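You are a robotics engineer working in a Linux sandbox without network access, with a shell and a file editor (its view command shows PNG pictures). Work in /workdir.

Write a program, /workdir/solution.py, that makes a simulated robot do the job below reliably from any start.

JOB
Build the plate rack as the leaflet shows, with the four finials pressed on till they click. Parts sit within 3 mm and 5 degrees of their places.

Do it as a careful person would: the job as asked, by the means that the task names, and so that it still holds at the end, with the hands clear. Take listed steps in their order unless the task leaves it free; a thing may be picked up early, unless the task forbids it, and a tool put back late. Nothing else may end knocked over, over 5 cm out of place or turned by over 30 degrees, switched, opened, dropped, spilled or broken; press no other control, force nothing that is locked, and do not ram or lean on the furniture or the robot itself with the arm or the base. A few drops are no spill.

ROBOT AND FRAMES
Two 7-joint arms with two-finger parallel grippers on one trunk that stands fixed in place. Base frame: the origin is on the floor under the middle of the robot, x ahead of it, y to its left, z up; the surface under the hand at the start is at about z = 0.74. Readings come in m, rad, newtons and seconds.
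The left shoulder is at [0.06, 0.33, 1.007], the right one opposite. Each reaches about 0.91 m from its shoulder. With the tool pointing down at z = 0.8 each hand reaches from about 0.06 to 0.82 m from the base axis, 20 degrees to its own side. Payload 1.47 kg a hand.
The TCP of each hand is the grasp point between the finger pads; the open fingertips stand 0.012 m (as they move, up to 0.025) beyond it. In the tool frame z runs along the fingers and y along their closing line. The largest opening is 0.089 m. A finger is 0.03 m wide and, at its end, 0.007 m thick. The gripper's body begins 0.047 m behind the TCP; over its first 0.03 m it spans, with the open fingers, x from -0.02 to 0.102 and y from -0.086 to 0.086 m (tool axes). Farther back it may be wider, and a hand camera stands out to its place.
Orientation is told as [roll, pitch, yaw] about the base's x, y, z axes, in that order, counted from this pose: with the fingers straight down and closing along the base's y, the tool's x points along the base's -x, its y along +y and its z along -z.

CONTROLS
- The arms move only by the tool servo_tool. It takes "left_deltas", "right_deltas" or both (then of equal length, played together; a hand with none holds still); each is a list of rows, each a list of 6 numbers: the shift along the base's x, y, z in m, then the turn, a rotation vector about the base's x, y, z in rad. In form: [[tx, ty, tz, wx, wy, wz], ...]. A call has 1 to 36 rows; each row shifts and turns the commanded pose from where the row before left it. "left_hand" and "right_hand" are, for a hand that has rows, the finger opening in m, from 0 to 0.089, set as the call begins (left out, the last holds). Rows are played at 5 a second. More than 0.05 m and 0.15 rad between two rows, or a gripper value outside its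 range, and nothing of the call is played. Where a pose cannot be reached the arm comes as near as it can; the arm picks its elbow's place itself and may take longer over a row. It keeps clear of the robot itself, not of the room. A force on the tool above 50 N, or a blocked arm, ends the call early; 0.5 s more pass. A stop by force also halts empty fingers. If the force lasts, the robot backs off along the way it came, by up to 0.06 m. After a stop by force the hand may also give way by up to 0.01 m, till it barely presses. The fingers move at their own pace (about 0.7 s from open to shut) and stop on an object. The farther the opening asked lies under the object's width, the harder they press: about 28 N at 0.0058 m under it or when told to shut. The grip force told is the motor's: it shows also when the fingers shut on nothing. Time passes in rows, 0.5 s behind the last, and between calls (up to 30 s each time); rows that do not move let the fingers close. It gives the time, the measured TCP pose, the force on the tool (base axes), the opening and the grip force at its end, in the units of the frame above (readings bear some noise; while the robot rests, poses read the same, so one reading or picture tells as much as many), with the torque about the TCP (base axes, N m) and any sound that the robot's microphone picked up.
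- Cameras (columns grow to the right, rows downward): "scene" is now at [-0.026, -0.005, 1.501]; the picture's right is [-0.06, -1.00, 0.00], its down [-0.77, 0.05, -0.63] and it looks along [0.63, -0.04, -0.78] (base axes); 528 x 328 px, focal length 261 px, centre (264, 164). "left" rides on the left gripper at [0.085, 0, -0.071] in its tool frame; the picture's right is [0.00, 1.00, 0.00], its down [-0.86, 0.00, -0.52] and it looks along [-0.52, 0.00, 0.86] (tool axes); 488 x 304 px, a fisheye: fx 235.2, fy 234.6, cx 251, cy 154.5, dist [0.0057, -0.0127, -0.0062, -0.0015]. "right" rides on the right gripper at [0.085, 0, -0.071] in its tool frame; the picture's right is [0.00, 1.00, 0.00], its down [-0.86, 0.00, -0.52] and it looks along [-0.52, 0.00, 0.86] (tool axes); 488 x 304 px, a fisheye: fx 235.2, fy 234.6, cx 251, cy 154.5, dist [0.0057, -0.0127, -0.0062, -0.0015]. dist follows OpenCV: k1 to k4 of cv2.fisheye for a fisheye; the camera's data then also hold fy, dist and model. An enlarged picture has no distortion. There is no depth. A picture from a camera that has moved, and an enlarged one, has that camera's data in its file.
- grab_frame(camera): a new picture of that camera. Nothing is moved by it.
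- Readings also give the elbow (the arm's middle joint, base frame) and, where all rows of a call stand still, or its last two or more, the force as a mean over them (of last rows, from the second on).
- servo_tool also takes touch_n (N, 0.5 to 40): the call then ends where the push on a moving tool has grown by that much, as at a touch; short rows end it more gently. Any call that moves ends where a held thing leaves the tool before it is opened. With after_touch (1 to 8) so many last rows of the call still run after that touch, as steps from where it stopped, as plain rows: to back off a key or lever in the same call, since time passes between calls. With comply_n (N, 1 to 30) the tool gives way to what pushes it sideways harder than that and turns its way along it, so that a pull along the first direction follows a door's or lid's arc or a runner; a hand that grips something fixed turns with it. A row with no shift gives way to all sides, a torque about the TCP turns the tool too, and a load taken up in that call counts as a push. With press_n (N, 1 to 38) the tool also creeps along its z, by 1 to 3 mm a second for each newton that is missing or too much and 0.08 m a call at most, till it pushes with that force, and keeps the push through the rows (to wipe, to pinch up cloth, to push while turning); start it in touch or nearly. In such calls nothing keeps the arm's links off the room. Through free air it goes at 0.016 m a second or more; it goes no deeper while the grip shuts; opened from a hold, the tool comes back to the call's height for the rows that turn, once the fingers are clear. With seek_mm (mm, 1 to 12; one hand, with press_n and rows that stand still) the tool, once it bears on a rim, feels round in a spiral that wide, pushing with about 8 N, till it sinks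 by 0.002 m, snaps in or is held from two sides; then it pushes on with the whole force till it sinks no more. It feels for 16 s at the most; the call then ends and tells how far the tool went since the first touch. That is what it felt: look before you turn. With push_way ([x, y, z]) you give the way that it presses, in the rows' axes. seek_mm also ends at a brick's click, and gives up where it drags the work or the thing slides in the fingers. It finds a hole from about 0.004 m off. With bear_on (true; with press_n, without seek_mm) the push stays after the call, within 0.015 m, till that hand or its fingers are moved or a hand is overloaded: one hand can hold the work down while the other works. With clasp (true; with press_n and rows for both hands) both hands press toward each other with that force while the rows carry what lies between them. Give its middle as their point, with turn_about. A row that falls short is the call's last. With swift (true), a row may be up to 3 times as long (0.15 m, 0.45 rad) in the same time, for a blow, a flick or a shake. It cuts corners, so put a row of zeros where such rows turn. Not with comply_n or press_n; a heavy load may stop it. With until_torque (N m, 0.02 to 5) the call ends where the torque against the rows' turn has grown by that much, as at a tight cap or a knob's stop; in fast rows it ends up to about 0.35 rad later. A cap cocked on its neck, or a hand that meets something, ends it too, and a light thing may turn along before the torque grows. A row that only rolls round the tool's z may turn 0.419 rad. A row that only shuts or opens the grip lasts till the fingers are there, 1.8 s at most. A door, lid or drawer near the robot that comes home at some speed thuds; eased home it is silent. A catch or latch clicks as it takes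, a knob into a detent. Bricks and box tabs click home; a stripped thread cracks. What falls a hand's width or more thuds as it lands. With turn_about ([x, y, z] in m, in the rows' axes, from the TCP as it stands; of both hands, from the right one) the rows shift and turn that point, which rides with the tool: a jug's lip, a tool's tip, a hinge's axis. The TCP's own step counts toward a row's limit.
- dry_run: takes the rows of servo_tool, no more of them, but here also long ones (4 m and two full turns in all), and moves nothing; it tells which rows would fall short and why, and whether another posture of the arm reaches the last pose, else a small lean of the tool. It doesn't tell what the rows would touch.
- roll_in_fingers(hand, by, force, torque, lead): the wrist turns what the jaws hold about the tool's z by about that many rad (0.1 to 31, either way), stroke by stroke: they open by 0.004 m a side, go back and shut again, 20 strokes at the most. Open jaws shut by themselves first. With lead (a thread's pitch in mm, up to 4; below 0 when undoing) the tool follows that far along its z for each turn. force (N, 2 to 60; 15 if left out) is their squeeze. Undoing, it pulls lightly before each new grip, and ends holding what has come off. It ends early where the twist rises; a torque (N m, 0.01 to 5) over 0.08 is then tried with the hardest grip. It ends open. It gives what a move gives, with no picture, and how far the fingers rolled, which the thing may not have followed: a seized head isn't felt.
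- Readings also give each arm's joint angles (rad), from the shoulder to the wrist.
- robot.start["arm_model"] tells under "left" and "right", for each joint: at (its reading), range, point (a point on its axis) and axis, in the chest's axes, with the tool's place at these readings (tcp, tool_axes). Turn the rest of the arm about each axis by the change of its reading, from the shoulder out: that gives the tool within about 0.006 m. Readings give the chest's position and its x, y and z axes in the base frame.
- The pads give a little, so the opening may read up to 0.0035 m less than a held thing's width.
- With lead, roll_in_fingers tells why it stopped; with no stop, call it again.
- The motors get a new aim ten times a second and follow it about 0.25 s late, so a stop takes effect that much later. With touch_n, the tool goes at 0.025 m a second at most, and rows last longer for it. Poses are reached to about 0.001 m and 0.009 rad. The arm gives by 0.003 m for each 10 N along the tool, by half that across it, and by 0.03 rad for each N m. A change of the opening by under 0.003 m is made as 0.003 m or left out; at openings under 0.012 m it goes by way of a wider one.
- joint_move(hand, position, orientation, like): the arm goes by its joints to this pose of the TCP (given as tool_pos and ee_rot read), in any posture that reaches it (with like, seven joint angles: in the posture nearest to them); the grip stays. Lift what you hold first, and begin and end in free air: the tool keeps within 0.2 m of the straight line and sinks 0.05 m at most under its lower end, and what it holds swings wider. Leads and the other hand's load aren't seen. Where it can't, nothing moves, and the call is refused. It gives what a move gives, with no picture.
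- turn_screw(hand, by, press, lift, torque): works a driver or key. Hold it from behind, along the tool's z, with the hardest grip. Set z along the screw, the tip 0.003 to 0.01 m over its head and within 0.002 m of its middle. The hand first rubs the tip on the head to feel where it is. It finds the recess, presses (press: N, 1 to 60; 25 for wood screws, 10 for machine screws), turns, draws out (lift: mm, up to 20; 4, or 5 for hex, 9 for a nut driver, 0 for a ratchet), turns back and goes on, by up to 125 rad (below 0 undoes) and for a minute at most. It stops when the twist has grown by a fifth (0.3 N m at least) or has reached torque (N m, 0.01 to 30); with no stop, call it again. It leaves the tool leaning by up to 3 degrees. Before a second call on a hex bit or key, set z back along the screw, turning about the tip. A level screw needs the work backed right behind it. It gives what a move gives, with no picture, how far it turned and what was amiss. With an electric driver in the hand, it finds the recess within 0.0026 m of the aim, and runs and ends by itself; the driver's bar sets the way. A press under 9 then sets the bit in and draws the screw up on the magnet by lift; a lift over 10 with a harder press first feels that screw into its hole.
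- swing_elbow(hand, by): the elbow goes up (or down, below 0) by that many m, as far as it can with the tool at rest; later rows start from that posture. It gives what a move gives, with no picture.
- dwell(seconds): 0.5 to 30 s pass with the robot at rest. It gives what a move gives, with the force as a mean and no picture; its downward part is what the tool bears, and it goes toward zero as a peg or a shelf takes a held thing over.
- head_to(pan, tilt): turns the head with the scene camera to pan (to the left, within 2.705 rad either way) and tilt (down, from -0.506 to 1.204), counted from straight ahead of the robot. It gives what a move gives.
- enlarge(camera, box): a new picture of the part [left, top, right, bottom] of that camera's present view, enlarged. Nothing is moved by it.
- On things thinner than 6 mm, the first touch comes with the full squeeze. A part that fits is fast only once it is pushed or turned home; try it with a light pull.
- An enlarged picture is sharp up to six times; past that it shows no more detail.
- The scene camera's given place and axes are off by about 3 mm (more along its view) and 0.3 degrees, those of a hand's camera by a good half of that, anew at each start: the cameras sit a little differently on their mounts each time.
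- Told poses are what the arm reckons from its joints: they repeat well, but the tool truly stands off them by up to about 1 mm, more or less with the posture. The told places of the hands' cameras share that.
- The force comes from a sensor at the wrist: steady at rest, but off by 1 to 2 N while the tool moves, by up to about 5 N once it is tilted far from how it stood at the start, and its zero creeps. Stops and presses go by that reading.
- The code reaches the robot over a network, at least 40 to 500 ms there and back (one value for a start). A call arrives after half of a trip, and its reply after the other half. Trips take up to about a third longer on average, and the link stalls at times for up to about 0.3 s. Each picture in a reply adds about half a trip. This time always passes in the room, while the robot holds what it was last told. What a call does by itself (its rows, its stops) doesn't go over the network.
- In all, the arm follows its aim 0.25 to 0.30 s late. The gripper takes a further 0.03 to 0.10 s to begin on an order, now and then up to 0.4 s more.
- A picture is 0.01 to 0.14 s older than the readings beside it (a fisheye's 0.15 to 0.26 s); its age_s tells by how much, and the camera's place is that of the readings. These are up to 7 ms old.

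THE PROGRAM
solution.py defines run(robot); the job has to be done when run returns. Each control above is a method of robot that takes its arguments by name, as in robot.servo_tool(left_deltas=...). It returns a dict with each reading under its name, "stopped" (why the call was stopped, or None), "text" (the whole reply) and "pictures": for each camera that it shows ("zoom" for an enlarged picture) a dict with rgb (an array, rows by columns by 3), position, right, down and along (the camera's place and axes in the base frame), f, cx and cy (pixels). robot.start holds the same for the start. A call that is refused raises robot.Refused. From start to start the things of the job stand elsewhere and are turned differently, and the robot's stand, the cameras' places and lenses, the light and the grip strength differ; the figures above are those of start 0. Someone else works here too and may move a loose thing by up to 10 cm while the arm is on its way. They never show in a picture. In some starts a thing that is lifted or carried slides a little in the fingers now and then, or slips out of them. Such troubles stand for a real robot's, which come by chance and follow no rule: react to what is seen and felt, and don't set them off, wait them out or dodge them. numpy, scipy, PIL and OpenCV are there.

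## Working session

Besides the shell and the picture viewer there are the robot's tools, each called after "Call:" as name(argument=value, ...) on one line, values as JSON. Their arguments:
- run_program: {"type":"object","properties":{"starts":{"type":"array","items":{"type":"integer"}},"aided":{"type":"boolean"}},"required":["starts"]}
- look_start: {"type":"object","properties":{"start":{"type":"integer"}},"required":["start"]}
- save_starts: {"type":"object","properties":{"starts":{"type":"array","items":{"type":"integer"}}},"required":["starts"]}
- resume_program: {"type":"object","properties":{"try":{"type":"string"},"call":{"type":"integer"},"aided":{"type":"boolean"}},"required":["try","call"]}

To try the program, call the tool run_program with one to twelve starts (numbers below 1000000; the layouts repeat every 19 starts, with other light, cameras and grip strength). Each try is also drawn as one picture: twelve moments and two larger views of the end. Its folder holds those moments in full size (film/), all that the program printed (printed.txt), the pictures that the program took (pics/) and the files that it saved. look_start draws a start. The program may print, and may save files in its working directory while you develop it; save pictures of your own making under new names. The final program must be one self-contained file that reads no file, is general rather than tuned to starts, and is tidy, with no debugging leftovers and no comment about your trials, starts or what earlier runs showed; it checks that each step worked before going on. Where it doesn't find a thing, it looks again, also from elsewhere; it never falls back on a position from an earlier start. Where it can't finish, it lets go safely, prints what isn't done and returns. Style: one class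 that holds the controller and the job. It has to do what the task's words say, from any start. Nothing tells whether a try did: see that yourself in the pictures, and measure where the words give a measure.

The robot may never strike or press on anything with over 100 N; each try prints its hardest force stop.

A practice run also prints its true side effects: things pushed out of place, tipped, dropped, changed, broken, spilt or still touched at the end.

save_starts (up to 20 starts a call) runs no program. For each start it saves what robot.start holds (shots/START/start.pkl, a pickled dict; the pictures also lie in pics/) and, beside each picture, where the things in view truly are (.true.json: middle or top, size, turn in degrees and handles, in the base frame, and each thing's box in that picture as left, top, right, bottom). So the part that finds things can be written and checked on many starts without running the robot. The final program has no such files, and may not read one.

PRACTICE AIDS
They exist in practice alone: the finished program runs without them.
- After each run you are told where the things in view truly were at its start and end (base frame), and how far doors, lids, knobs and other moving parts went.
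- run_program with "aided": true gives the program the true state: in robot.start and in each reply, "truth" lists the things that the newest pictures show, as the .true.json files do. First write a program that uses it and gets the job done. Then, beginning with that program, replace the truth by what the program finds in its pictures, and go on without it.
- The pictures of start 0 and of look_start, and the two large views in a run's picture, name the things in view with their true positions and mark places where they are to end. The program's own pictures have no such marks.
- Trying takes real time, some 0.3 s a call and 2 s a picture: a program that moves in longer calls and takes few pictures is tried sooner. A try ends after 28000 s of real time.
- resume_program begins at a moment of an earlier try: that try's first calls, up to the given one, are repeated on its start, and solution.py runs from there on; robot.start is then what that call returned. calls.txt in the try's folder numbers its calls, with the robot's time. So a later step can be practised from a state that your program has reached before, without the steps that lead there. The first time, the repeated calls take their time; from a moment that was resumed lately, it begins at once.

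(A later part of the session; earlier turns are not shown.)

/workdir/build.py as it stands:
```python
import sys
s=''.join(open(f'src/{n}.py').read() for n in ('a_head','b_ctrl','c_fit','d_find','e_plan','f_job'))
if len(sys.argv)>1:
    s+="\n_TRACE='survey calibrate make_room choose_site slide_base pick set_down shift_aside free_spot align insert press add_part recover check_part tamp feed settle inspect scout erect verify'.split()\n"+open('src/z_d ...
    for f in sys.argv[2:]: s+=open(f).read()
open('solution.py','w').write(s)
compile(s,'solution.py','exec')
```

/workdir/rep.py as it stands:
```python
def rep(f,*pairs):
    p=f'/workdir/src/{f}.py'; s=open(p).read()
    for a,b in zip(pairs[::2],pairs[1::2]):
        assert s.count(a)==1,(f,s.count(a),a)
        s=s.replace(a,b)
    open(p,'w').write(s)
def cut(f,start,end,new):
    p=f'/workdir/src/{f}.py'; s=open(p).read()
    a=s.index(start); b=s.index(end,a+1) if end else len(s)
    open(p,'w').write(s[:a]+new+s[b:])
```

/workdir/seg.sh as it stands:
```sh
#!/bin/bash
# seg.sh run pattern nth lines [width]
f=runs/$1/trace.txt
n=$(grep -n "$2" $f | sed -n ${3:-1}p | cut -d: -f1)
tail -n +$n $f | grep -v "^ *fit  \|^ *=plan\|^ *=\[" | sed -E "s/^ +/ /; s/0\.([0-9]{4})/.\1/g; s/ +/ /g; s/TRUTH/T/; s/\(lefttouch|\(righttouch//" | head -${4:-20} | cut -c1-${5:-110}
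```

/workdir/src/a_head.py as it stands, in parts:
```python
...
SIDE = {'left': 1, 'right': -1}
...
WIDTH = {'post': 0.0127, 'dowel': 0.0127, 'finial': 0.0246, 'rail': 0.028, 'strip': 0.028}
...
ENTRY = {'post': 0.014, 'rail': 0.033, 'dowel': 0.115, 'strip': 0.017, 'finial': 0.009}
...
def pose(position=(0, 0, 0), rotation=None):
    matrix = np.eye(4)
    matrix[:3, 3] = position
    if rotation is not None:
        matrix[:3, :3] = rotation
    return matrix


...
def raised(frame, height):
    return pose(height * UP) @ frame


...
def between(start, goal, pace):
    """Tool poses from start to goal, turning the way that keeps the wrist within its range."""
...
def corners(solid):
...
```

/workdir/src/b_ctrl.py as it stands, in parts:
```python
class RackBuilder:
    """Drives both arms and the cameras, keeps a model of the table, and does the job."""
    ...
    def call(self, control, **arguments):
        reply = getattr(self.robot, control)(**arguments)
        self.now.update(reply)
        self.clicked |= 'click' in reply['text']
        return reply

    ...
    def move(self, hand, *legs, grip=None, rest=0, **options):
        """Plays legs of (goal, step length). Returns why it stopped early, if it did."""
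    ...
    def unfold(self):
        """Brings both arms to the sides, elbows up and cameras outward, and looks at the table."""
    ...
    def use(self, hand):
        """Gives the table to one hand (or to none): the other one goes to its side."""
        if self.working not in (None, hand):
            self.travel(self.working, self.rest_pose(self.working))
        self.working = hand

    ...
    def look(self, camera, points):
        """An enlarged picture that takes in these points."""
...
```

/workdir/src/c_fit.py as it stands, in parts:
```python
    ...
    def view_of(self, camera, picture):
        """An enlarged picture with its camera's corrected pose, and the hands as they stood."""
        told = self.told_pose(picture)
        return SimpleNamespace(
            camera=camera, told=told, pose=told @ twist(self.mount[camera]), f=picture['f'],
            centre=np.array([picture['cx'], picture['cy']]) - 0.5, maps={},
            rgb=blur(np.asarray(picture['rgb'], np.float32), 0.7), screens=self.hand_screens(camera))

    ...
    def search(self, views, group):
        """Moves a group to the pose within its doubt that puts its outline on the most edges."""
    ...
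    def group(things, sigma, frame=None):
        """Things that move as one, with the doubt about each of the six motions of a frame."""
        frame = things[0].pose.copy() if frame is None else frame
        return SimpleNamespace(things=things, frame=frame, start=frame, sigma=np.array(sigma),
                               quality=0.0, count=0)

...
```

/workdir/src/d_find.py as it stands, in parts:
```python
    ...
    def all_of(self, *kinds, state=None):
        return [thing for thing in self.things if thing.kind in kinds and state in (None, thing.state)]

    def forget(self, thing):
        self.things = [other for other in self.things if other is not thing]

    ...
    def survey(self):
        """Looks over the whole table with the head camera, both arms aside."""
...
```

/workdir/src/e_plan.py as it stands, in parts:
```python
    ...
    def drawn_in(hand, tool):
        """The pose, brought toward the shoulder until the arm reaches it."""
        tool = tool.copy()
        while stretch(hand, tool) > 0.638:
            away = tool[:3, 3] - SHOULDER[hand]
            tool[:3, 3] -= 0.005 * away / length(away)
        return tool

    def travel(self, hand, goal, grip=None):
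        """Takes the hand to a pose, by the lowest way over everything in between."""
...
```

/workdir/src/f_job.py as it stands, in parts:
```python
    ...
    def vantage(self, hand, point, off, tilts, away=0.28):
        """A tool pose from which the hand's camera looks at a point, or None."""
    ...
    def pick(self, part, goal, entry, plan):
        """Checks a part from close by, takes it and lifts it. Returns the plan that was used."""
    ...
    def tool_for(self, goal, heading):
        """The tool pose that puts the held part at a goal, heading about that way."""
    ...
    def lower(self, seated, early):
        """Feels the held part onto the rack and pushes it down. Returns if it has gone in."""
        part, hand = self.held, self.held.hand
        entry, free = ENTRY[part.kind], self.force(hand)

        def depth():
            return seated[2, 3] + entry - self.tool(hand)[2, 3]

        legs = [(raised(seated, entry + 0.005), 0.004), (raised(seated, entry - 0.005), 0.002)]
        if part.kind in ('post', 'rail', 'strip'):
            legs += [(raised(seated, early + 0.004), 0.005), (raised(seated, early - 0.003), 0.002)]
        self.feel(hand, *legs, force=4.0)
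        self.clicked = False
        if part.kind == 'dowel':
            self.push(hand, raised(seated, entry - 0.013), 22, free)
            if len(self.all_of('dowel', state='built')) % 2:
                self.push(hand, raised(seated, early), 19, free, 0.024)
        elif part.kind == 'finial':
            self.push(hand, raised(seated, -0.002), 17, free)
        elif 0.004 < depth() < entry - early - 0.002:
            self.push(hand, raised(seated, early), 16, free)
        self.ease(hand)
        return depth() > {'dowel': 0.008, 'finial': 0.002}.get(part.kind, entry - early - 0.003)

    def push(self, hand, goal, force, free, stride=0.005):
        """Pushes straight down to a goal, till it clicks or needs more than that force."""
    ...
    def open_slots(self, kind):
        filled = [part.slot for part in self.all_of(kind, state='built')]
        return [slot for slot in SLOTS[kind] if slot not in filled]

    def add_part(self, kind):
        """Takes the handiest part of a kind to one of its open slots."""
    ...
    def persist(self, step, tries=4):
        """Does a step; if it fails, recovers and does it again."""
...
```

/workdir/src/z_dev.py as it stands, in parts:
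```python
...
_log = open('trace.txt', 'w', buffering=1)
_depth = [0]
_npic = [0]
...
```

```bash
cd /workdir
./seg.sh 016_start33 "add_part dowel" 1 75 130
```

```text
add_part dowel t=284
 pick dowel@[.5586 .2314 .7458 y-90.0 l0.0] [.6448 -.1027 .7478 y78.2 l0.0] .1150 plan(right c=0.01 o=0.033 take=[.0015 -.0014 .13
 #143 r n11 [.5573 .2310 .9274 h48.5 t19.7] F[ 0.3 -0.2 -0.4] o.0319 
 check_part right dowel@[.5586 .2314 .7458 y-90.0 l0.0] t=287
 fit ov024 dowel q1.00 n111 d[-0.3 -0.5 0. -0.4 -0.5 -0. ]
 #145 r n2 [.5569 .2308 .9178 h48.4 t19.7] F[ 0.6 -0.2 -0.3] o.0319 
 #146 r n11 T3.5 [.5567 .2311 .8774 h48.5 t19.7] F[ 0.5 -0.1 -0.3] o.0319 
 #147 r n1 [.5567 .2312 .8774 h48.5 t19.7] F[ 0.6 0. -0.2] o.0127 
 T dowel [0.557 0.231 0.839] y-90 t0 [0.782, 0.897]
 #148 r n5 [.5569 .2306 .9127 h48.5 t19.7] F[ 0.4 0. -0.7] o.0127 
 insert (-.0750,-.0500,.0080) .3707 t=295
 align (-.0750,-.0500,.0080) .3707 t=295
 T dowel [ 0.643 -0.102 0.934] y-117 t0 [0.877, 0.992]
 #149 r n15 [.6428 -.1025 1.0080 h21.1 t19.5] F[ 0.3 0. -0.3] o.0127 
 fit ov025 base q0.85 n1158 d[ 0.3 -0.6 -0. 0. -0. 1.1] | dowel q0.70 n215 d[ 0.8 -0.2 -0.2 -4.7 -4.1 -1.6]
 T dowel [ 0.644 -0.103 0.929] y-117 t0 [0.871, 0.987]
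 #152 r n3 [.6439 -.1033 1.0026 h21.1 t19.5] F[0.6 0. 0. ] o.0127 
 T dowel [ 0.644 -0.103 0.914] y-117 t0 [0.856, 0.972]
 #153 r n8 T4.0 [.6445 -.1028 .9877 h21.1 t19.5] F[ 0.1 0.2 -0.4] o.0127 
 #154 r n2 [.6447 -.1023 .9855 h21.1 t20.1] F[ 0.1 -0.4 -0.3] o.0127 
 T dowel [ 0.644 -0.102 0.907] y-117 t0 [0.85, 0.965]
 #155 r n3 [.6442 -.1022 .9807 h21.1 t20.1] F[ 0.3 -0.4 -0.5] o.0127 
 T dowel [ 0.646 -0.103 0.819] y-112 t3 [0.761, 0.877]
 #156 r n1 [.6443 -.1025 .9807 h21.7 t20.1] F[ 0.4 -0.1 -0.6] o.0211 
 #157 r n5 [.6440 -.1022 1.0051 h21.1 t20.1] F[ 0.5 0.3 -0.5] o.0211 
 tamp dowel@[.6455 -.1024 .8588 y78.3 l0.0] .0220 t=310
 #158 r n5 [.6453 -.1017 1.0032 h21.1 t0.2] F[ 0.5 -0.5 -0.5] o0.0 
 #159 r n24 T3.0 [.6455 -.1024 .9067 h21.1 t0.2] F[ 0.6 0.1 -0.2] o0.0 
 #160 r n1 [.6456 -.1023 .9050 h21.1 t0.2] F[ 0.6 0.1 -0.5] o0.0 
 #161 r n3 [.6457 -.1017 .9173 h21.1 t0.2] F[ 0.5 0. -0.5] o0.0 
 tamp dowel@[.6455 -.1024 .7674 y78.3 l0.0] t=319
 #162 r n3 [.6455 -.1021 .9114 h21.1 t0.2] F[ 0.4 -0.2 -0.2] o0.0 
 WORD stopped in row 5 (right hand): the force on the tool changed by as much as was asked; the commanded pose now lies on the row
 #163 r n7 T3.0 [.6451 -.1019 .9013 h21.1 t0.2] F[ 0.6 -0.2 0. ] o0.0 STOP 5  
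 #164 r n2 [.6456 -.1022 .9013 h21.1 t0.2] F[0.1 0.2 4.1] o0.0 
 #165 r n2 [.6461 -.1019 .9013 h21.6 t0.5] F[ 0.3 -0.1 7.6] o0.0 
 #166 r n2 [.6463 -.1018 .9013 h21.2 t0.1] F[-0.2 0.2 12.1] o0.0 
 #167 r n2 [.6453 -.1011 .9012 h21.2 t0.3] F[-0.3 0. 15.9] o0.0 
 #168 r n2 [.6458 -.1022 .9012 h21.2 t0.4] F[-0.5 0.3 19.4] o0.0 
 #169 r n2 [.6456 -.1013 .9009 h21.2 t0.3] F[-0.3 0.5 23.4] o0.0 
 #170 r n2 [.6457 -.1016 .9009 h21.3 t0.6] F[-0.9 0.7 27.1] o0.0 
 #171 r n2 [.6451 -.1018 .9009 h21.3 t0.2] F[-0.9 0.8 31.3] o0.0 
 #172 r n2 [.6456 -.1013 .9008 h21.3 t0.2] F[-1.4 1.1 35. ] o0.0 
 #173 r n2 [.6455 -.1013 .9007 h21.3 t0.2] F[-1.9 0.8 39.3] o0.0 
 #174 r n2 [.6448 -.1012 .9008 h21.3 t0.2] F[-2. 1.5 41.8] o0.0 
 #175 r n9 [.6446 -.1005 .9010 h21.1 t0.2] F[ 0.3 -0.1 1.6] o0.0 
 #176 r n3 [.6454 -.1022 .9129 h21.1 t0.2] F[ 0.2 -0.1 0.1] o0.0 
recover t=340
 #177 r n7 [.6450 -.1021 .9631 h21.1 t0.2] F[ 0.4 -0.1 -0.5] o0.0 
 survey t=342
 #178 r n18 [.2498 -.5593 1.0495 h-28.7 t0.1] F[ 0.5 0.1 -0.5] o0.0 
 things base@[.6117 -.0191 .7398 y78.3 l0.0] holder@[.6068 .3007 .7398 y-90.1 l0.0] strip@[.6713 -.3397 .7481 y3.8 l0.2] strip@[.5
add_part dowel t=347
 pick dowel@[.5588 .2778 .7458 y-90.1 l0.0] [.6455 -.1026 .7478 y78.3 l0.0] .1150 plan(left c=0.16 o=0.033 take=[-.0002 -.0020 .13
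 #186 l n13 [.5556 .2788 .9278 h-6.3 t19.9] F[ 0.2 0. -0.8] o.0324 
 check_part left dowel@[.5588 .2778 .7458 y-90.1 l0.0] t=355
 fit ov026 dowel q0.96 n116 d[-0.6 -1. 0.1 4.4 -1.4 -0. ]
 #188 l n2 [.5535 .2804 .9178 h-6.3 t20.5] F[ 0.1 0.3 -0.6] o.0324 
 #189 l n11 T3.5 [.5539 .2800 .8777 h-6.3 t20.5] F[ 0.1 0.1 -0.7] o.0324 
 #190 l n1 [.5540 .2802 .8777 h-6.2 t20.5] F[ 0.2 0.3 -0.7] o.0127 
 T dowel [0.557 0.279 0.839] y-90 t1 [0.781, 0.897]
 #191 l n5 [.5542 .2800 .9131 h-6.3 t20.5] F[ 0.3 0.2 -0.7] o.0127 
 insert (-.0750,-.0500,.0080) -.6364 t=363
 align (-.0750,-.0500,.0080) -.6364 t=363
 #192 l n17 [.6417 -.0995 1.0090 h-36.6 t20.2] F[ 0.5 0. -0.3] o.0127 
 fit ov027 base q0.86 n883 d[-0. 0.5 0. -0. 0. 0.6] | dowel q0.63 n223 d[-2.1 -0.1 1.9 -5.5 32.8 -2. ]
 T dowel [ 0.643 -0.102 0.935] y-120 t2 [0.877, 0.992]
 #195 l n3 [.6431 -.1010 1.0090 h-36.6 t18.7] F[ 0. -0.1 2.7] o.0127 
 #196 l n3 [.6440 -.1013 1.0089 h-36.2 t18.3] F[-0.1 -0.3 4.8] o.0127 
 #197 l n3 [.6439 -.1022 1.0091 h-36.8 t18.8] F[-0.4 0.1 7.6] o.0127 
recover t=373
 set_down [.5578 .2784 .7458 y-90.1 l0.3] -.1034 stored t=373
 T dowel [0.555 0.279 0.823] y-90 t3 [0.765, 0.881]
 #198 l n17 [.5555 .2792 .8972 h-5.9 t18.0] F[ 0. 0.1 -0.1] o.0125 
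 T dowel [0.557 0.278 0.831] y-90 t2 [0.773, 0.889]
```

```bash
cd /workdir; cat > dstat.py <<'E'
import sys,re
for run in sys.argv[1:]:
    print('==',run)
    rec=None;mode=None
    def flush():
        if rec: print(rec['slot'],rec.get('h'),'grip max %.0f end %.0f'%(rec['gF'],rec['gz']),' tamp',rec['t'],'tilts',rec['tilt'])
    kind=None
    for l in open(f'runs/{run}/trace.txt'):
        s=l.strip()
        if s.startswith('add_part') or s.startswith('recover'): flush(); rec=None; kind=s.split()[1]; mode=None
        elif s.startswith('align') and kind=='dowel': mode='grip'; rec=rec or dict(slot=s.split()[1][:14],gF=0,gz=999,t=[],tilt=[])
        elif s.startswith('tamp') and rec: mode='tamp'; rec['t'].append([None,None,0,None])
        elif s.startswith('TRUTH dowel') and rec:
            m=re.search(r'\[(.*?)\] y\S+ t(\S+)',s); z=float(m.group(1).split()[2])
            if z<0.905: rec['tilt'].append(m.group(2))
        elif s.startswith('#') and mode:
            m=re.search(r'\[(\S+) (\S+) (\S+) h\S+ t(\S+)\] F\[(.*?)\]',s); F=[float(x) for x in m.group(5).split()]; z=float(m.group(3))*1000-886.5
            if mode=='grip': rec['gF']=max(rec['gF'],F[2]); rec['gz']=min(rec['gz'],z); rec['h']=s.split()[1]
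            elif F[2]>3:
                t=rec['t'][-1]
                if t[0] is None: t[0]=round(z); t[3]='t%.0f'%float(m.group(4))
                t[1]=round(z); t[2]=max(t[2],round(F[2]))
        if rec: pass
    flush()
E
python3 dstat.py 016_start20 016_start22 016_start24 016_start25 016_start37 | sed "s/', '//g; s/'//g" | cut -c1-150; grep -n "TRUTH rail\|TRUTH post" runs/016_start33/trace.txt | tail -12
```

```text
== 016_start20
(-0.0750,-0.05 l grip max 19 end 96  tamp [[109, 22, 20, t0], [22, 1, 42, t0]] tilts [000000000000]
(-0.0250,-0.05 l grip max 19 end 90  tamp [[103, 20, 19, t0], [20, 0, 42, t0]] tilts [0000000000000]
(0.0250,-0.050 l grip max 16 end 92  tamp [[103, 21, 16, t0], [22, 1, 42, t0]] tilts [00010000100000]
(0.0750,-0.050 l grip max 21 end 92  tamp [[110, 22, 27, t0], [22, 0, 43, t0]] tilts [111111101010]
(-0.0750,0.050 l grip max 19 end 92  tamp [[107, 21, 19, t0], [21, 1, 41, t0]] tilts [000100000000]
(-0.0250,0.050 l grip max 22 end 95  tamp [[109, 23, 28, t0], [23, 1, 41, t1]] tilts [2222222211000]
(0.0250,0.0500 l grip max 22 end 94  tamp [[109, 21, 23, t0], [22, 1, 44, t0]] tilts [0010000010000]
(0.0750,0.0500 l grip max 21 end 95  tamp [[109, 21, 27, t0], [21, 1, 44, t1]] tilts [000000111000]
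== 016_start22
(-0.0750,-0.05 r grip max 13 end 96  tamp [[103, 22, 13, t0], [22, 1, 41, t0]] tilts [0110110000000]
(-0.0250,-0.05 r grip max 21 end 96  tamp [[110, 23, 26, t0], [23, 1, 43, t0]] tilts [1010101010000]
(0.0250,-0.050 r grip max 21 end 95  tamp [[109, 23, 25, t0], [23, 1, 42, t0]] tilts [101100010000]
(0.0750,-0.050 l grip max 12 end 7  tamp [[None, None, 0, None], [15, 1, 41, t0]] tilts [11111000]
(-0.0750,0.050 l grip max 20 end 95  tamp [[113, 25, 28, t12], [23, 1, 40, t0]] tilts [00000021000]
(-0.0250,0.050 l grip max 21 end 95  tamp [[108, 23, 21, t0], [23, 1, 43, t0]] tilts [1101101110000]
(0.0250,0.0500 l grip max 16 end 95  tamp [[103, 22, 16, t0], [22, 1, 42, t0]] tilts [111111111010]
(0.0750,0.0500 l grip max 19 end 94  tamp [[111, 23, 28, t0], [23, 1, 43, t0]] tilts [11000100000]
== 016_start24
(-0.0750,-0.05 l grip max 12 end 99  tamp [[106, 23, 12, t0], [23, 1, 41, t0]] tilts [1111222000000]
(-0.0250,-0.05 l grip max 22 end 94  tamp [[108, 23, 25, t0], [23, 1, 41, t0]] tilts [1111110110000]
(0.0250,-0.050 l grip max 20 end 95  tamp [[109, 23, 23, t0], [23, 1, 42, t0]] tilts [01001100000]
(0.0750,-0.050 l grip max 22 end 94  tamp [[110, 23, 23, t0], [24, 1, 40, t0]] tilts [111111110000]
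(-0.0750,0.050 l grip max 19 end 95  tamp [[108, 24, 20, t0], [24, 0, 41, t0]] tilts [11122110100]
(-0.0250,0.050 l grip max 20 end 94  tamp [[108, 23, 21, t0], [24, 1, 44, t0]] tilts [000010010000]
(0.0250,0.0500 l grip max 13 end 96  tamp [[102, 22, 13, t0], [23, 0, 41, t0]] tilts [0000010010000]
(0.0750,0.0500 l grip max 21 end 95  tamp [[109, 23, 23, t0], [23, 1, 42, t0]] tilts [111211110000]
== 016_start25
(-0.0750,-0.05 l grip max 18 end 95  tamp [[112, 23, 25, t12], [21, 0, 43, t0]] tilts [0011113311100]
(-0.0250,-0.05 l grip max 20 end 95  tamp [[110, 21, 28, t0], [21, 0, 40, t0]] tilts [22222210000]
(0.0250,-0.050 l grip max 22 end 93  tamp [[108, 21, 22, t0], [22, 0, 41, t0]] tilts [00000100000]
(0.0750,-0.050 l grip max 20 end 92  tamp [[106, 22, 20, t0], [22, 0, 41, t0]] tilts [0010010101011]
(-0.0750,0.050 l grip max 16 end 94  tamp [[104, 21, 16, t0], [21, 0, 40, t0]] tilts [1010101000000]
(-0.0250,0.050 l grip max 22 end 93  tamp [[110, 21, 24, t0], [22, 0, 43, t0]] tilts [011111110000]
(0.0250,0.0500 l grip max 19 end 93  tamp [[106, 21, 19, t0], [21, 0, 44, t0]] tilts [111111100000]
(0.0750,0.0500 l grip max 23 end 93  tamp [[109, 22, 27, t0], [22, 1, 42, t0]] tilts [100111001010]
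== 016_start37
(-0.0750,-0.05 l grip max 19 end 94  tamp [[111, 21, 27, t0], [21, 0, 41, t0]] tilts [110111100000]
(-0.0250,-0.05 l grip max 15 end 5  tamp [[None, None, 0, None], [15, 1, 43, t0]] tilts [11111000]
(0.0250,-0.050 l grip max 20 end 93  tamp [[107, 22, 20, t0], [22, 1, 43, t0]] tilts [1110000000001]
(0.0750,-0.050 l grip max 18 end 5  tamp [[None, None, 0, None], [16, 1, 43, t0]] tilts [1100110000]
(-0.0750,0.050 l grip max 18 end 94  tamp [[109, 22, 20, t0], [22, 1, 41, t0]] tilts [1001110000000]
(-0.0250,0.050 l grip max 18 end 6  tamp [[None, None, 0, None], [19, 1, 40, t1]] tilts [1011110000]
(0.0250,0.0500 l grip max 13 end 92  tamp [[101, 22, 13, t0], [22, 1, 41, t0]] tilts [010100100000]
(0.0750,0.0500 l grip max 21 end 92  tamp [[107, 22, 21, t0], [22, 1, 44, t0]] tilts [101011101100]
221:    TRUTH post [0.652 0.37  0.854] y-90 t1 [0.787, 0.92]
226:      TRUTH post [0.586 0.114 0.842] y-116 t0 [0.776, 0.908]
229:      TRUTH post [0.587 0.114 0.836] y-116 t0 [0.77, 0.902]
232:    TRUTH post [0.587 0.114 0.814] y-116 t0 [0.748, 0.88]
245:    TRUTH rail [ 0.665 -0.28   0.795] y0 t0 [0.787, 0.804]
250:      TRUTH rail [ 0.66  -0.029  0.902] y78 t0 [0.893, 0.911]
253:      TRUTH rail [ 0.66  -0.03   0.897] y78 t0 [0.888, 0.906]
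256:    TRUTH rail [ 0.66  -0.029  0.855] y78 t0 [0.847, 0.863]
269:    TRUTH rail [ 0.665 -0.221  0.796] y0 t0 [0.787, 0.804]
274:      TRUTH rail [ 0.562 -0.009  0.902] y78 t0 [0.894, 0.91]
277:      TRUTH rail [ 0.562 -0.009  0.898] y78 t0 [0.889, 0.906]
280:    TRUTH rail [ 0.562 -0.008  0.855] y78 t0 [0.847, 0.863]
```

```bash
cd /workdir; ./seg.sh 016_start24 "add_part strip" 1 60 260; grep -n "fit ov" runs/016_start24/trace.txt | tail -5
```

```text
add_part strip t=1088
 pick strip@[.6670 -.2339 .7482 y1.2 l0.6] [.6030 .0901 .8636 y101.6 l0.0] .0170 plan(right c=0.15 o=0.048 take=[-.0450 -.0000 .0232 h0.0 t0.0] h=1.77) t=1088
 #670 l n16 [.2499 .5600 1.0493 h28.6 t0.2] F[0.8 0.2 0.1] o0.0 
 #671 r n16 [.6227 -.2346 .8207 h0.7 t0.3] F[ 0.8 -0.3 -0.7] o.0481 
 check_part right strip@[.6670 -.2339 .7482 y1.2 l0.6] t=1096
 fit ov043 strip q0.93 n177 d[-3.9 1.4 4.9 28.4 4.1 -3. ]
 #674 r n3 [.6181 -.2336 .8253 h0.7 t0.2] F[ 0.8 -0.3 -0.4] o.0481 
 check_part right strip@[.6630 -.2325 .7531 y1.1 l1.2] t=1098
 fit ov044 strip q0.92 n172 d[ 0.2 0.2 0.2 13.6 -1.5 -0.3]
 #677 r n2 [.6190 -.2337 .8153 h0.7 t0.2] F[ 0.9 -0.1 -0.6] o.0481 
 #678 r n11 T3.5 [.6184 -.2330 .7750 h0.7 t0.2] F[ 0.7 0. -0.2] o.0481 
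 #679 r n1 [.6185 -.2330 .7753 h0.7 t0.3] F[ 0.5 0.2 -0.2] o.0281 
 T strip [ 0.663 -0.234 0.791] y1 t0 [0.787, 0.795]
 #680 r n5 [.6184 -.2335 .8105 h0.7 t0.2] F[ 0.7 -0.2 -0.8] o.0281 
 insert (.0000,-.0500,.1230) 1.7738 t=1107
 align (.0000,-.0500,.1230) 1.7738 t=1107
 T strip [ 0.659 -0.167 0.766] y17 t90 [0.752, 0.78]
 SOUND heard: thud
 WORD heard: thud
 WORD stopped in row 8 (right hand): the held thing left the tool; the commanded pose is now the measured one
 #681 r n20 [.6173 -.1524 .9303 h29.6 t0.6] F[ 1. -0.2 -0.6] o0.0 STOP 8 (right hand): the held thing left the tool heard: thud
recover t=1110
 #682 r n7 [.6171 -.1520 .9806 h29.6 t0.6] F[ 0.9 -0.1 -0.7] o0.0 
 survey t=1112
 #683 r n16 [.2499 -.5596 1.0509 h-28.8 t0.1] F[ 1. -0.1 -0.5] o0.0 
 things base@[.5532 .0797 .7406 y101.8 l0.0] holder@[.6054 .4010 .7406 y-89.9 l0.0] strip@[.6803 -.3162 .7376 y171.8 l14.6] finial@[.4430 -.0299 .7406 y-8.9 l0.0] finial@[.3821 .1486 .7406 y-9.0 l0.0] finial@[.4357 .2365 .7406 y0.0 l0.0] finial@[.4440 .1143 .7
add_part strip t=1116
 shift_aside strip@[.6803 -.3162 .7376 y171.8 l14.6] t=1116
 free_spot strip@[.6803 -.3162 .7376 y171.8 l14.6] t=1116
 =([.6821 -.3900 .7406 y0.0 l0.0],plan(right c=0.05 o=0.048 take=[.0300 -.0000 .0232 h180.0 t0.0] h=0.00))
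 pick strip@[.6803 -.3162 .7376 y171.8 l14.6] [.6821 -.3900 .7406 y0.0 l0.0] .0300 plan(right c=0.05 o=0.048 take=[.0300 -.0000 .0232 h180.0 t0.0] h=0.00) t=1116
 #691 r n16 [.6508 -.3105 .8139 h-8.4 t1.5] F[ 0.6 -0.3 -0.4] o.0476 
 check_part right strip@[.6803 -.3162 .7376 y171.8 l14.6] t=1128
 fit ov045 strip q0.86 n184 d[ 14.1 -1.5 16.7 -217.2 -19. -2.4]
 #694 r n3 [.6376 -.3039 .8257 h-8.4 t0.2] F[ 1.1 -0.1 -0.6] o.0476 
 check_part right strip@[.6668 -.3085 .7530 y171.5 l2.1] t=1130
 fit ov046 strip q0.89 n181 d[ 0.5 -0.6 0.1 -32.1 -0.1 -0.2]
 #697 r n1 [.6371 -.3027 .8167 h-8.5 t0.2] F[ 1.1 -0.2 -0.2] o.0476 
 #698 r n11 T3.5 [.6370 -.3036 .7765 h-8.4 t0.2] F[ 0.7 -0.1 -0.3] o.0476 
 #699 r n1 [.6372 -.3036 .7761 h-8.4 t0.2] F[ 0.9 -0.2 -0.1] o.0281 
 #700 r n5 [.6368 -.3036 .8112 h-8.4 t0.2] F[ 0.9 0. -1. ] o.0281 
 set_down [.6821 -.3900 .7406 y0.0 l0.0] .0000 t=1138
 #701 r n5 [.6529 -.3906 .7890 h-0.0 t0.0] F[ 0.7 0. -1.1] o.0281 
 WORD stopped in row 10 (right hand): the force on the tool changed by as much as was asked; the commanded pose now lies on the row's line, as far along as 
 #702 r n12 T3.0 [.6531 -.3898 .7653 h0.1 t0.0] F[ 1.2 -0.2 -0.3] o.0281 STOP 10  
 #703 r n1 [.6531 -.3898 .7652 h0.1 t0.0] F[ 0.8 0.2 -0.4] o.0439 
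 #704 r n7 [.6535 -.3899 .8148 h0.1 t0.0] F[ 0.9 -0.1 -0.7] o.0439 
 check_part right strip@[.6825 -.3898 .7406 y-179.9 l0.0] t=1146
 fit ov047 strip q0.97 n195 d[ 0.1 -0.7 0.1 -11.8 0.3 -1.3]
add_part strip t=1146
 pick strip@[.6824 -.3891 .7408 y-180.0 l0.7] [.6022 .0899 .8636 y101.8 l0.0] .0170 plan(right c=0.10 o=0.048 take=[.0450 -.0000 .0232 h180.0 t0.0] h=1.78) t=1146
 #707 r n3 [.6378 -.3887 .8137 h0.1 t0.0] F[ 0.8 -0.2 -0.6] o.0481 
 check_part right strip@[.6824 -.3891 .7408 y-180.0 l0.7] t=1149
 fit ov048 strip q0.97 n201 d[-0.3 0.3 -0. -0.8 1.4 -0.2]
 #710 r n2 [.6383 -.3888 .8038 h0.1 t0.0] F[ 1. 0.1 -0.4] o.0481 
 #711 r n11 T3.5 [.6380 -.3891 .7635 h0.1 t0.0] F[ 0.7 0.2 -0.4] o.0481 
 #712 r n1 [.6387 -.3892 .7653 h0.1 t0.1] F[1.2 0.1 2.6] o.0281 
 #713 r n5 [.6378 -.3888 .7985 h0.1 t0.0] F[ 0.9 -0.1 -1. ] o.0281 
 insert (.0000,-.0500,.1230) 1.7761 t=1157
 align (.0000,-.0500,.1230) 1.7761 t=1157
1114:      fit ov049 base q0.85 n1230 d[ 0.9 -0.4 -0.  -0.  -0.  -0.3] | strip q0.86 n230 d[-0.1  0.2  0.1 -1.1 -3.4  5. ]
1128:        fit ov050 strip q0.33 n269 d[  2.9   0.4 -23.2 -46.   22.9   0.5]
1151:        fit ov051 strip q0.47 n261 d[  1.8  -0.7 -26.8  41.8   2.7  -4.1]
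1174:        fit ov052 strip q0.48 n260 d[  3.5   0.  -28.4 -67.7  14.1  -1.9]
1197:        fit ov053 strip q0.36 n269 d[ 10.9   1.4 -21.4 -17.7  22.2   1.1]
```

```bash
cd /workdir; for f in $(grep -l "left the tool" runs/0*/trace.txt); do echo "== $f"; grep -n "left the tool" $f | grep -v WORD | head -3 | while IFS=: read n rest; do head -$n $f | tail -9 | grep "^ *#\|TRUTH\|align" | tail -5 | sed -E "s/^ +/ /; s/0\.([0-9]{4})/.\1/g; s/ +/ /g" | cut -c1-100; echo; done; done 2>/dev/null | head -90
```

```text
== runs/009_start8/trace.txt
 #36 l n19 T4.0 [.6342 .0244 .7841 h-28.0 t0.2] F[-0.2 0. 0.3] o.0499 stopped in row 19 (left hand):
 #37 l n3 [.6344 .0243 .7839 h-28.0 t0.0] F[-4.8 2.9 9.7] o.0504 
 #38 l n2 [.6353 .0233 .7848 h-28.0 t0.2] F[-4.9 2. 13.8] o.0451 
 #39 l n1 [.6354 .0228 .7825 h-28.0 t0.2] F[-4.2 2.2 15.6] o.0544 
 #40 l n3 [.6260 .0237 .7844 h-28.1 t1.1] F[-0.6 1.3 2.6] o.0483 stopped in row 3 (left hand): the h

== runs/010_start7/trace.txt
 #76 l n11 T3.5 [.6015 .4208 .8870 h9.7 t19.8] F[ 0.2 -0.5 -0.3] o.0325 
 #77 l n1 [.6015 .4209 .8870 h9.7 t19.8] F[ 0.2 0. -0.1] o.0123 
 #78 l n5 [.6015 .4206 .9226 h9.7 t19.8] F[ 0.4 -0.2 -0.9] o.0123 
 align (-.1250,.0500,.0080) -.6749 t=140
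 #79 l n19 [.5831 .2831 .9999 h-3.9 t20.1] F[ 0.4 -0.5 -0.3] o0.0 STOP 6 (left hand): the held thing

== runs/011_start8/trace.txt
 #49 l n2 [.5652 .0461 .7736 h-29.2 t0.1] F[-4.8 2.2 10.6] o.0893 
 #50 l n2 [.5652 .0461 .7735 h-29.2 t0.1] F[-7.7 3.8 16. ] o.0893 
 #51 l n1 [.5652 .0460 .7735 h-29.2 t0.0] F[-8.8 4.5 17.9] o.0893 
 #52 l n9 [.6187 .0229 .7709 h-29.3 t0.1] F[-4.9 3.3 11.5] o.0912 
 #53 l n4 [.6178 .0234 .7748 h-29.1 t0.3] F[-0.2 -0.1 0.3] o.0888 STOP 4 (left hand): the held thing

== runs/012_start20/trace.txt
 #73 l n2 [.7242 .1442 .7742 h-15.6 t0.3] F[-6. 1.9 13.6] o.0893 
 #74 l n1 [.7242 .1441 .7742 h-15.6 t0.3] F[-7.9 2.6 16.5] o.0893 
 TRUTH plate rack base [0.571 0.13 0.751] {'yaw': 93.0, 'tilt': 0, 'foot_top_z': [0.74, 0.762]}
 #75 l n26 [.5530 .1288 .7727 h-15.6 t1.2] F[ 7. 0.9 13. ] o.0907 
 #76 l n4 [.5448 .1294 .7738 h-15.6 t0.2] F[0.6 0.2 1.7] o.0893 STOP 4 (left hand): the held thing l

== runs/012_start22/trace.txt
 #40 r n1 [.5898 -.0769 .7743 h25.4 t0.2] F[-6.4 -4.9 16.1] o.0891 
 #41 r n1 [.5898 -.0768 .7742 h25.5 t0.2] F[-7.6 -5.2 18.3] o.0891 
 TRUTH plate rack base [ 0.582 -0.064 0.751] {'yaw': 91.0, 'tilt': 0, 'foot_top_z': [0.74, 0.762]}
 #42 r n4 [.5794 -.0604 .7735 h25.7 t0.8] F[ 2.6 -0.3 13.5] o.0901 
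 #43 r n4 [.5748 -.0627 .7752 h25.4 t0.1] F[-0.1 -0.2 0.1] o.0887 STOP 4 (right hand): the held thin

== runs/012_start24/trace.txt
 #60 l n2 [.6905 .1104 .7740 h-19.5 t0.2] F[-6.6 2.9 13.9] o.0892 
 #61 l n1 [.6906 .1105 .7739 h-19.5 t0.3] F[-7.6 2.9 17.5] o.0892 
 TRUTH plate rack base [0.601 0.095 0.751] {'yaw': -63.0, 'tilt': 0, 'foot_top_z': [0.74, 0.762]}
 #62 l n20 [.5630 .0804 .7735 h-19.4 t1.0] F[ 7.6 -0.2 12.7] o0.09 
 #63 l n4 [.5559 .0808 .7738 h-19.5 t0.3] F[ 1.4 -0.1 2.9] o.0892 STOP 4 (left hand): the held thing

 #91 l n2 [.6022 .0946 .7740 h-23.6 t0.1] F[-6.7 3.7 15.5] o.0892 
 #92 l n1 [.6022 .0945 .7740 h-23.6 t0.1] F[-8.3 4.4 18.8] o.0892 
 TRUTH plate rack base [0.558 0.08 0.751] {'yaw': -53.0, 'tilt': 0, 'foot_top_z': [0.74, 0.762]}
 #93 l n9 [.5480 .0793 .7725 h-23.3 t0.9] F[ 4.7 0.8 12.8] o.0907 
 #94 l n4 [.5418 .0803 .7744 h-23.5 t0.1] F[1.4 0.9 2. ] o.0884 STOP 4 (left hand): the held thing l

 TRUTH corner post [0.653 0.378 0.853] {'yaw': -90.0, 'tilt': 0, 'foot_top_z': [0.787, 0.919]}
 #128 l n5 [.6493 .3770 .9224 h4.6 t19.7] F[-0.2 0.6 -0.1] o.0127 
 align (.1250,-.0500,.0080) -.2624 t=251
 TRUTH corner post [0.472 0.19 0.775] {'yaw': -50.0, 'tilt': 90, 'foot_top_z': [0.758, 0.792]}
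 #129 l n14 [.5094 .2105 1.0104 h-14.9 t19.9] F[0.3 0.6 0.4] o0.0 STOP 10 (left hand): the held thin

== runs/012_start29/trace.txt
 #74 l n2 [.7036 .1330 .7741 h-16.8 t0.1] F[-6.6 2.1 12.6] o.0893 
 #75 l n1 [.7037 .1329 .7740 h-16.8 t0.2] F[-9. 3. 17.] o.0893 
 TRUTH plate rack base [0.614 0.088 0.751] {'yaw': -76.0, 'tilt': 0, 'foot_top_z': [0.74, 0.762]}
 #76 l n22 [.5755 .0743 .7724 h-17.4 t1.0] F[ 4.8 0.6 11.9] o.0911 
 #77 l n4 [.5687 .0740 .7741 h-17.0 t0.0] F[-0.3 -0.7 0.5] o.0889 STOP 4 (left hand): the held thing

== runs/014_start20/trace.txt
 #159 r n18 [.6962 -.0985 .8259 h10.5 t0.4] F[ 0. -0.3 -0.1] o0.048 
 #162 r n1 [.6926 -.0995 .8193 h10.0 t0.4] F[ 0.2 -0.3 0.2] o0.048 
 #163 r n11 T3.5 [.6924 -.1000 .7790 h10.0 t0.4] F[ 0.2 -0.3 0.2] o0.048 
 #164 r n1 [.6925 -.1000 .7789 h10.0 t0.4] F[ 0.2 -0.3 0.2] o.0281 
 #165 r n5 [.6923 -.0997 .8147 h10.0 t0.4] F[ 0.2 -0.2 -0.1] o0.0 STOP 5 (right hand): the held thin

== runs/014_start37/trace.txt
 TRUTH dowel [0.475 0.129 0.805] {'yaw': -127.0, 'tilt': 0, 'foot_top_z': [0.748, 0.863]}
 #387 l n17 T28.0 [.4785 .1274 .8871 h-25.9 t0.0] F[-5.1 4.3 38.4] o0.0 
 #388 l n3 [.4785 .1274 .8871 h-25.9 t0.2] F[-1.7 0.9 21.5] o0.0 
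 TRUTH dowel [0.488 0.081 0.806] {'yaw': -130.0, 'tilt': 1, 'foot_top_z': [0.748, 0.863]}
 #389 l n4 [.4719 .1300 .8984 h-25.9 t1.1] F[-0.1 -0.3 0.1] o0.0 STOP 4 (left hand): the held thing 

== runs/015_start20/trace.txt
 #202 l n5 [.5982 .0587 .8921 h-26.7 t20.0] F[-0.2 -0.7 0.8] o.0125 
 #203 l n1 [.5982 .0588 .8920 h-26.7 t20.0] F[-0.3 -0.4 0.2] o.0216 
 #204 l n3 [.5982 .0587 .9076 h-27.3 t20.0] F[-0.2 -0.4 0.4] o.0216 
 #205 l n1 [.5983 .0587 .9085 h-27.3 t20.0] F[ 0.1 -0.4 2.5] o0.0 
 #206 l n5 [.5990 .0589 .9103 h-26.8 t0.0] F[-0.3 -0.1 0.1] o0.0 STOP 4 (left hand): the held thing 

 #425 l n1 [.5944 .2069 .9799 h-12.8 t20.6] F[ 0. -0.2 1.5] o.0127 
 #426 l n1 [.5944 .2068 .9799 h-12.9 t20.1] F[-0.3 -0.3 0.6] o.0211 
 #427 l n3 [.5946 .2066 .9919 h-12.9 t20.1] F[-0.2 -0.4 0.6] o.0211 
 #428 l n1 [.5949 .2068 .9942 h-12.9 t20.6] F[-0.4 0. 3.7] o0.0 
 #429 l n5 [.5960 .2060 .9955 h-12.7 t0.2] F[-0.3 -0.2 0.2] o0.0 STOP 5 (left hand): the held thing 

== runs/015_start33/trace.txt
 #456 l n3 [.5483 -.0834 .9797 h-40.5 t20.1] F[ 0.1 0.1 -1.8] o.0367 
```

```bash
cd /workdir; df -h /workdir | tail -1; du -sh runs; python3 - <<'E'
from rep import *
rep('b_ctrl',"self.clicked |= 'click' in reply['text']","self.clicked |= any(sound in reply['text'] for sound in ('snap', 'click'))")
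rep('f_job','''            if len(self.all_of('dowel', state='built')) % 2:
                self.push(hand, raised(seated, early), 19, free, 0.024)
''','''            self.push(hand, raised(seated, early), 8, free, 0.024)
''')
E
cat > drop.py <<'E'

def _run(robot):
    S = RackBuilder(robot)
    rng = np.random.default_rng(int(abs(robot.start['pictures']['scene']['position'][0]) * 1e6) + int(robot.start['pictures']['scene']['rgb'].sum()) % 1000)
    S.unfold(); S.survey(); S.persist(S.calibrate); S.survey(); S.persist(S.make_room)
    late = rng.random() < 0.6
    for k in ['post'] * (4 if late else 2) + ['rail'] * (2 * late):
        S.persist(lambda: S.add_part(k))
    drops = ['dowel', 'finial', 'dowel', 'strip', 'dowel', 'finial', 'dowel'] if late else ['post', 'finial', 'post', 'rail', 'finial', 'strip']
    def pack(v):
        d = dict(v.__dict__); d['maps'] = {}
        d['rgb'] = cv2.imencode('.jpg', np.clip(v.rgb + .5, 0, 255).astype(np.uint8), [cv2.IMWRITE_JPEG_QUALITY, 98, cv2.IMWRITE_JPEG_SAMPLING_FACTOR, cv2.IMWRITE_JPEG_SAMPLING_FACTOR_444])[1]
        return d
    for n, kind in enumerate(drops):
        try:
            parts = [p for p in S.all_of(kind) if p.state != 'built']
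            part = sorted(parts, key=lambda part: part.pose[0, 3] + 0.2 * part.pose[1, 3])[0]
            slots = S.open_slots(kind); slot = slots[rng.integers(len(slots))]
            goal = S.base.pose @ pose(slot)
            plan = S.plan(part, goal, ENTRY[kind])
            if plan is None: continue
            plan = S.pick(part, goal, ENTRY[kind], plan)
            hand = plan.hand
            def glide(hand, *goals, pace=0.04, grip=None):
                path = [S.aim[hand]]
                for g in goals: path += between(path[-1], g, pace)
                k = int(rng.integers(1, len(path)))
                S.move(hand, *[(p, 0.05) for p in path[1:k + 1]])
                S.lost = S.held.pose.copy(); S.forget(S.held); S.held = None
                S.move(hand, *[(raised(p, 0.0), 0.05) for p in path[k + 1:k + 4]], grip=WIDTH[kind] + 0.012, rest=1)
            S.glide = glide
            try: S.travel(hand, raised(S.tool_for(goal, plan.heading), ENTRY[kind] + 0.014))
            finally: del S.glide
            S.aim[hand] = S.tool(hand)
            S.glide(hand, S.drawn_in(hand, raised(S.aim[hand], 0.05)), pace=0.02)
            S.use(None)
            r = S.robot.grab_frame(camera='scene'); S.lens['scene'] = r['pictures']['scene']
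            views = [S.view_of('scene', S.lens['scene'])]
            for near, far in ((0.3, 0.62), (0.56, 0.98)):
                for middle in (0.42, 0.0, -0.42):
                    views.append(S.look('scene', [(x, middle + y, S.table) for x in (near, far) for y in (-0.23, 0.23)]))
            spot = np.array([*S.lost[:2, 3], S.table + 0.02])
            hands = []
            for h in sorted(SIDE, key=lambda h: h == hand):
                tool = next((t for t in (S.vantage(h, spot, off, np.arange(0.1, 1.2, 0.1), 0.32) for off in (0, .5, -.5)) if t is not None), None)
                if tool is None: continue
                S.use(h); S.travel(h, tool, grip=0.089)
                hands.append(S.look(h, corners((pose(spot), np.array([0.2, 0.2, 0.001]), True))))
            _pk.dump(dict(kind=kind, lost=S.lost, truth=r.get('truth'), views=[pack(v) for v in views], hands=[pack(v) for v in hands],
                          state={k: v for k, v in S.__dict__.items() if k not in ('robot', 'skins', 'lens', 'now')}, now={k: v for k, v in S.now.items() if k != 'pictures'}), open(f'drop{n}.pkl', 'wb'))
        except RuntimeError as e:
            print(n, kind, e)
            if S.held is not None: return
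E
python3 build.py dev drop.py; sed -i 's/if name in (.add_part., .recover.) and _depth\[0\] == 0:/if name in ("add_part", "recover") and _depth[0] == 0 and _PICKLE:/; s/^_depth = \[0\]/_depth = [0]; _PICKLE = True/' src/z_dev.py; sed -i 's/^    S = RackBuilder(robot)/    global _PICKLE; _PICKLE = False\n    S = RackBuilder(robot)/' drop.py; python3 build.py dev drop.py
```

```text
/dev/vda        252G  3.0G   79G   4% /
1.5G	runs
```

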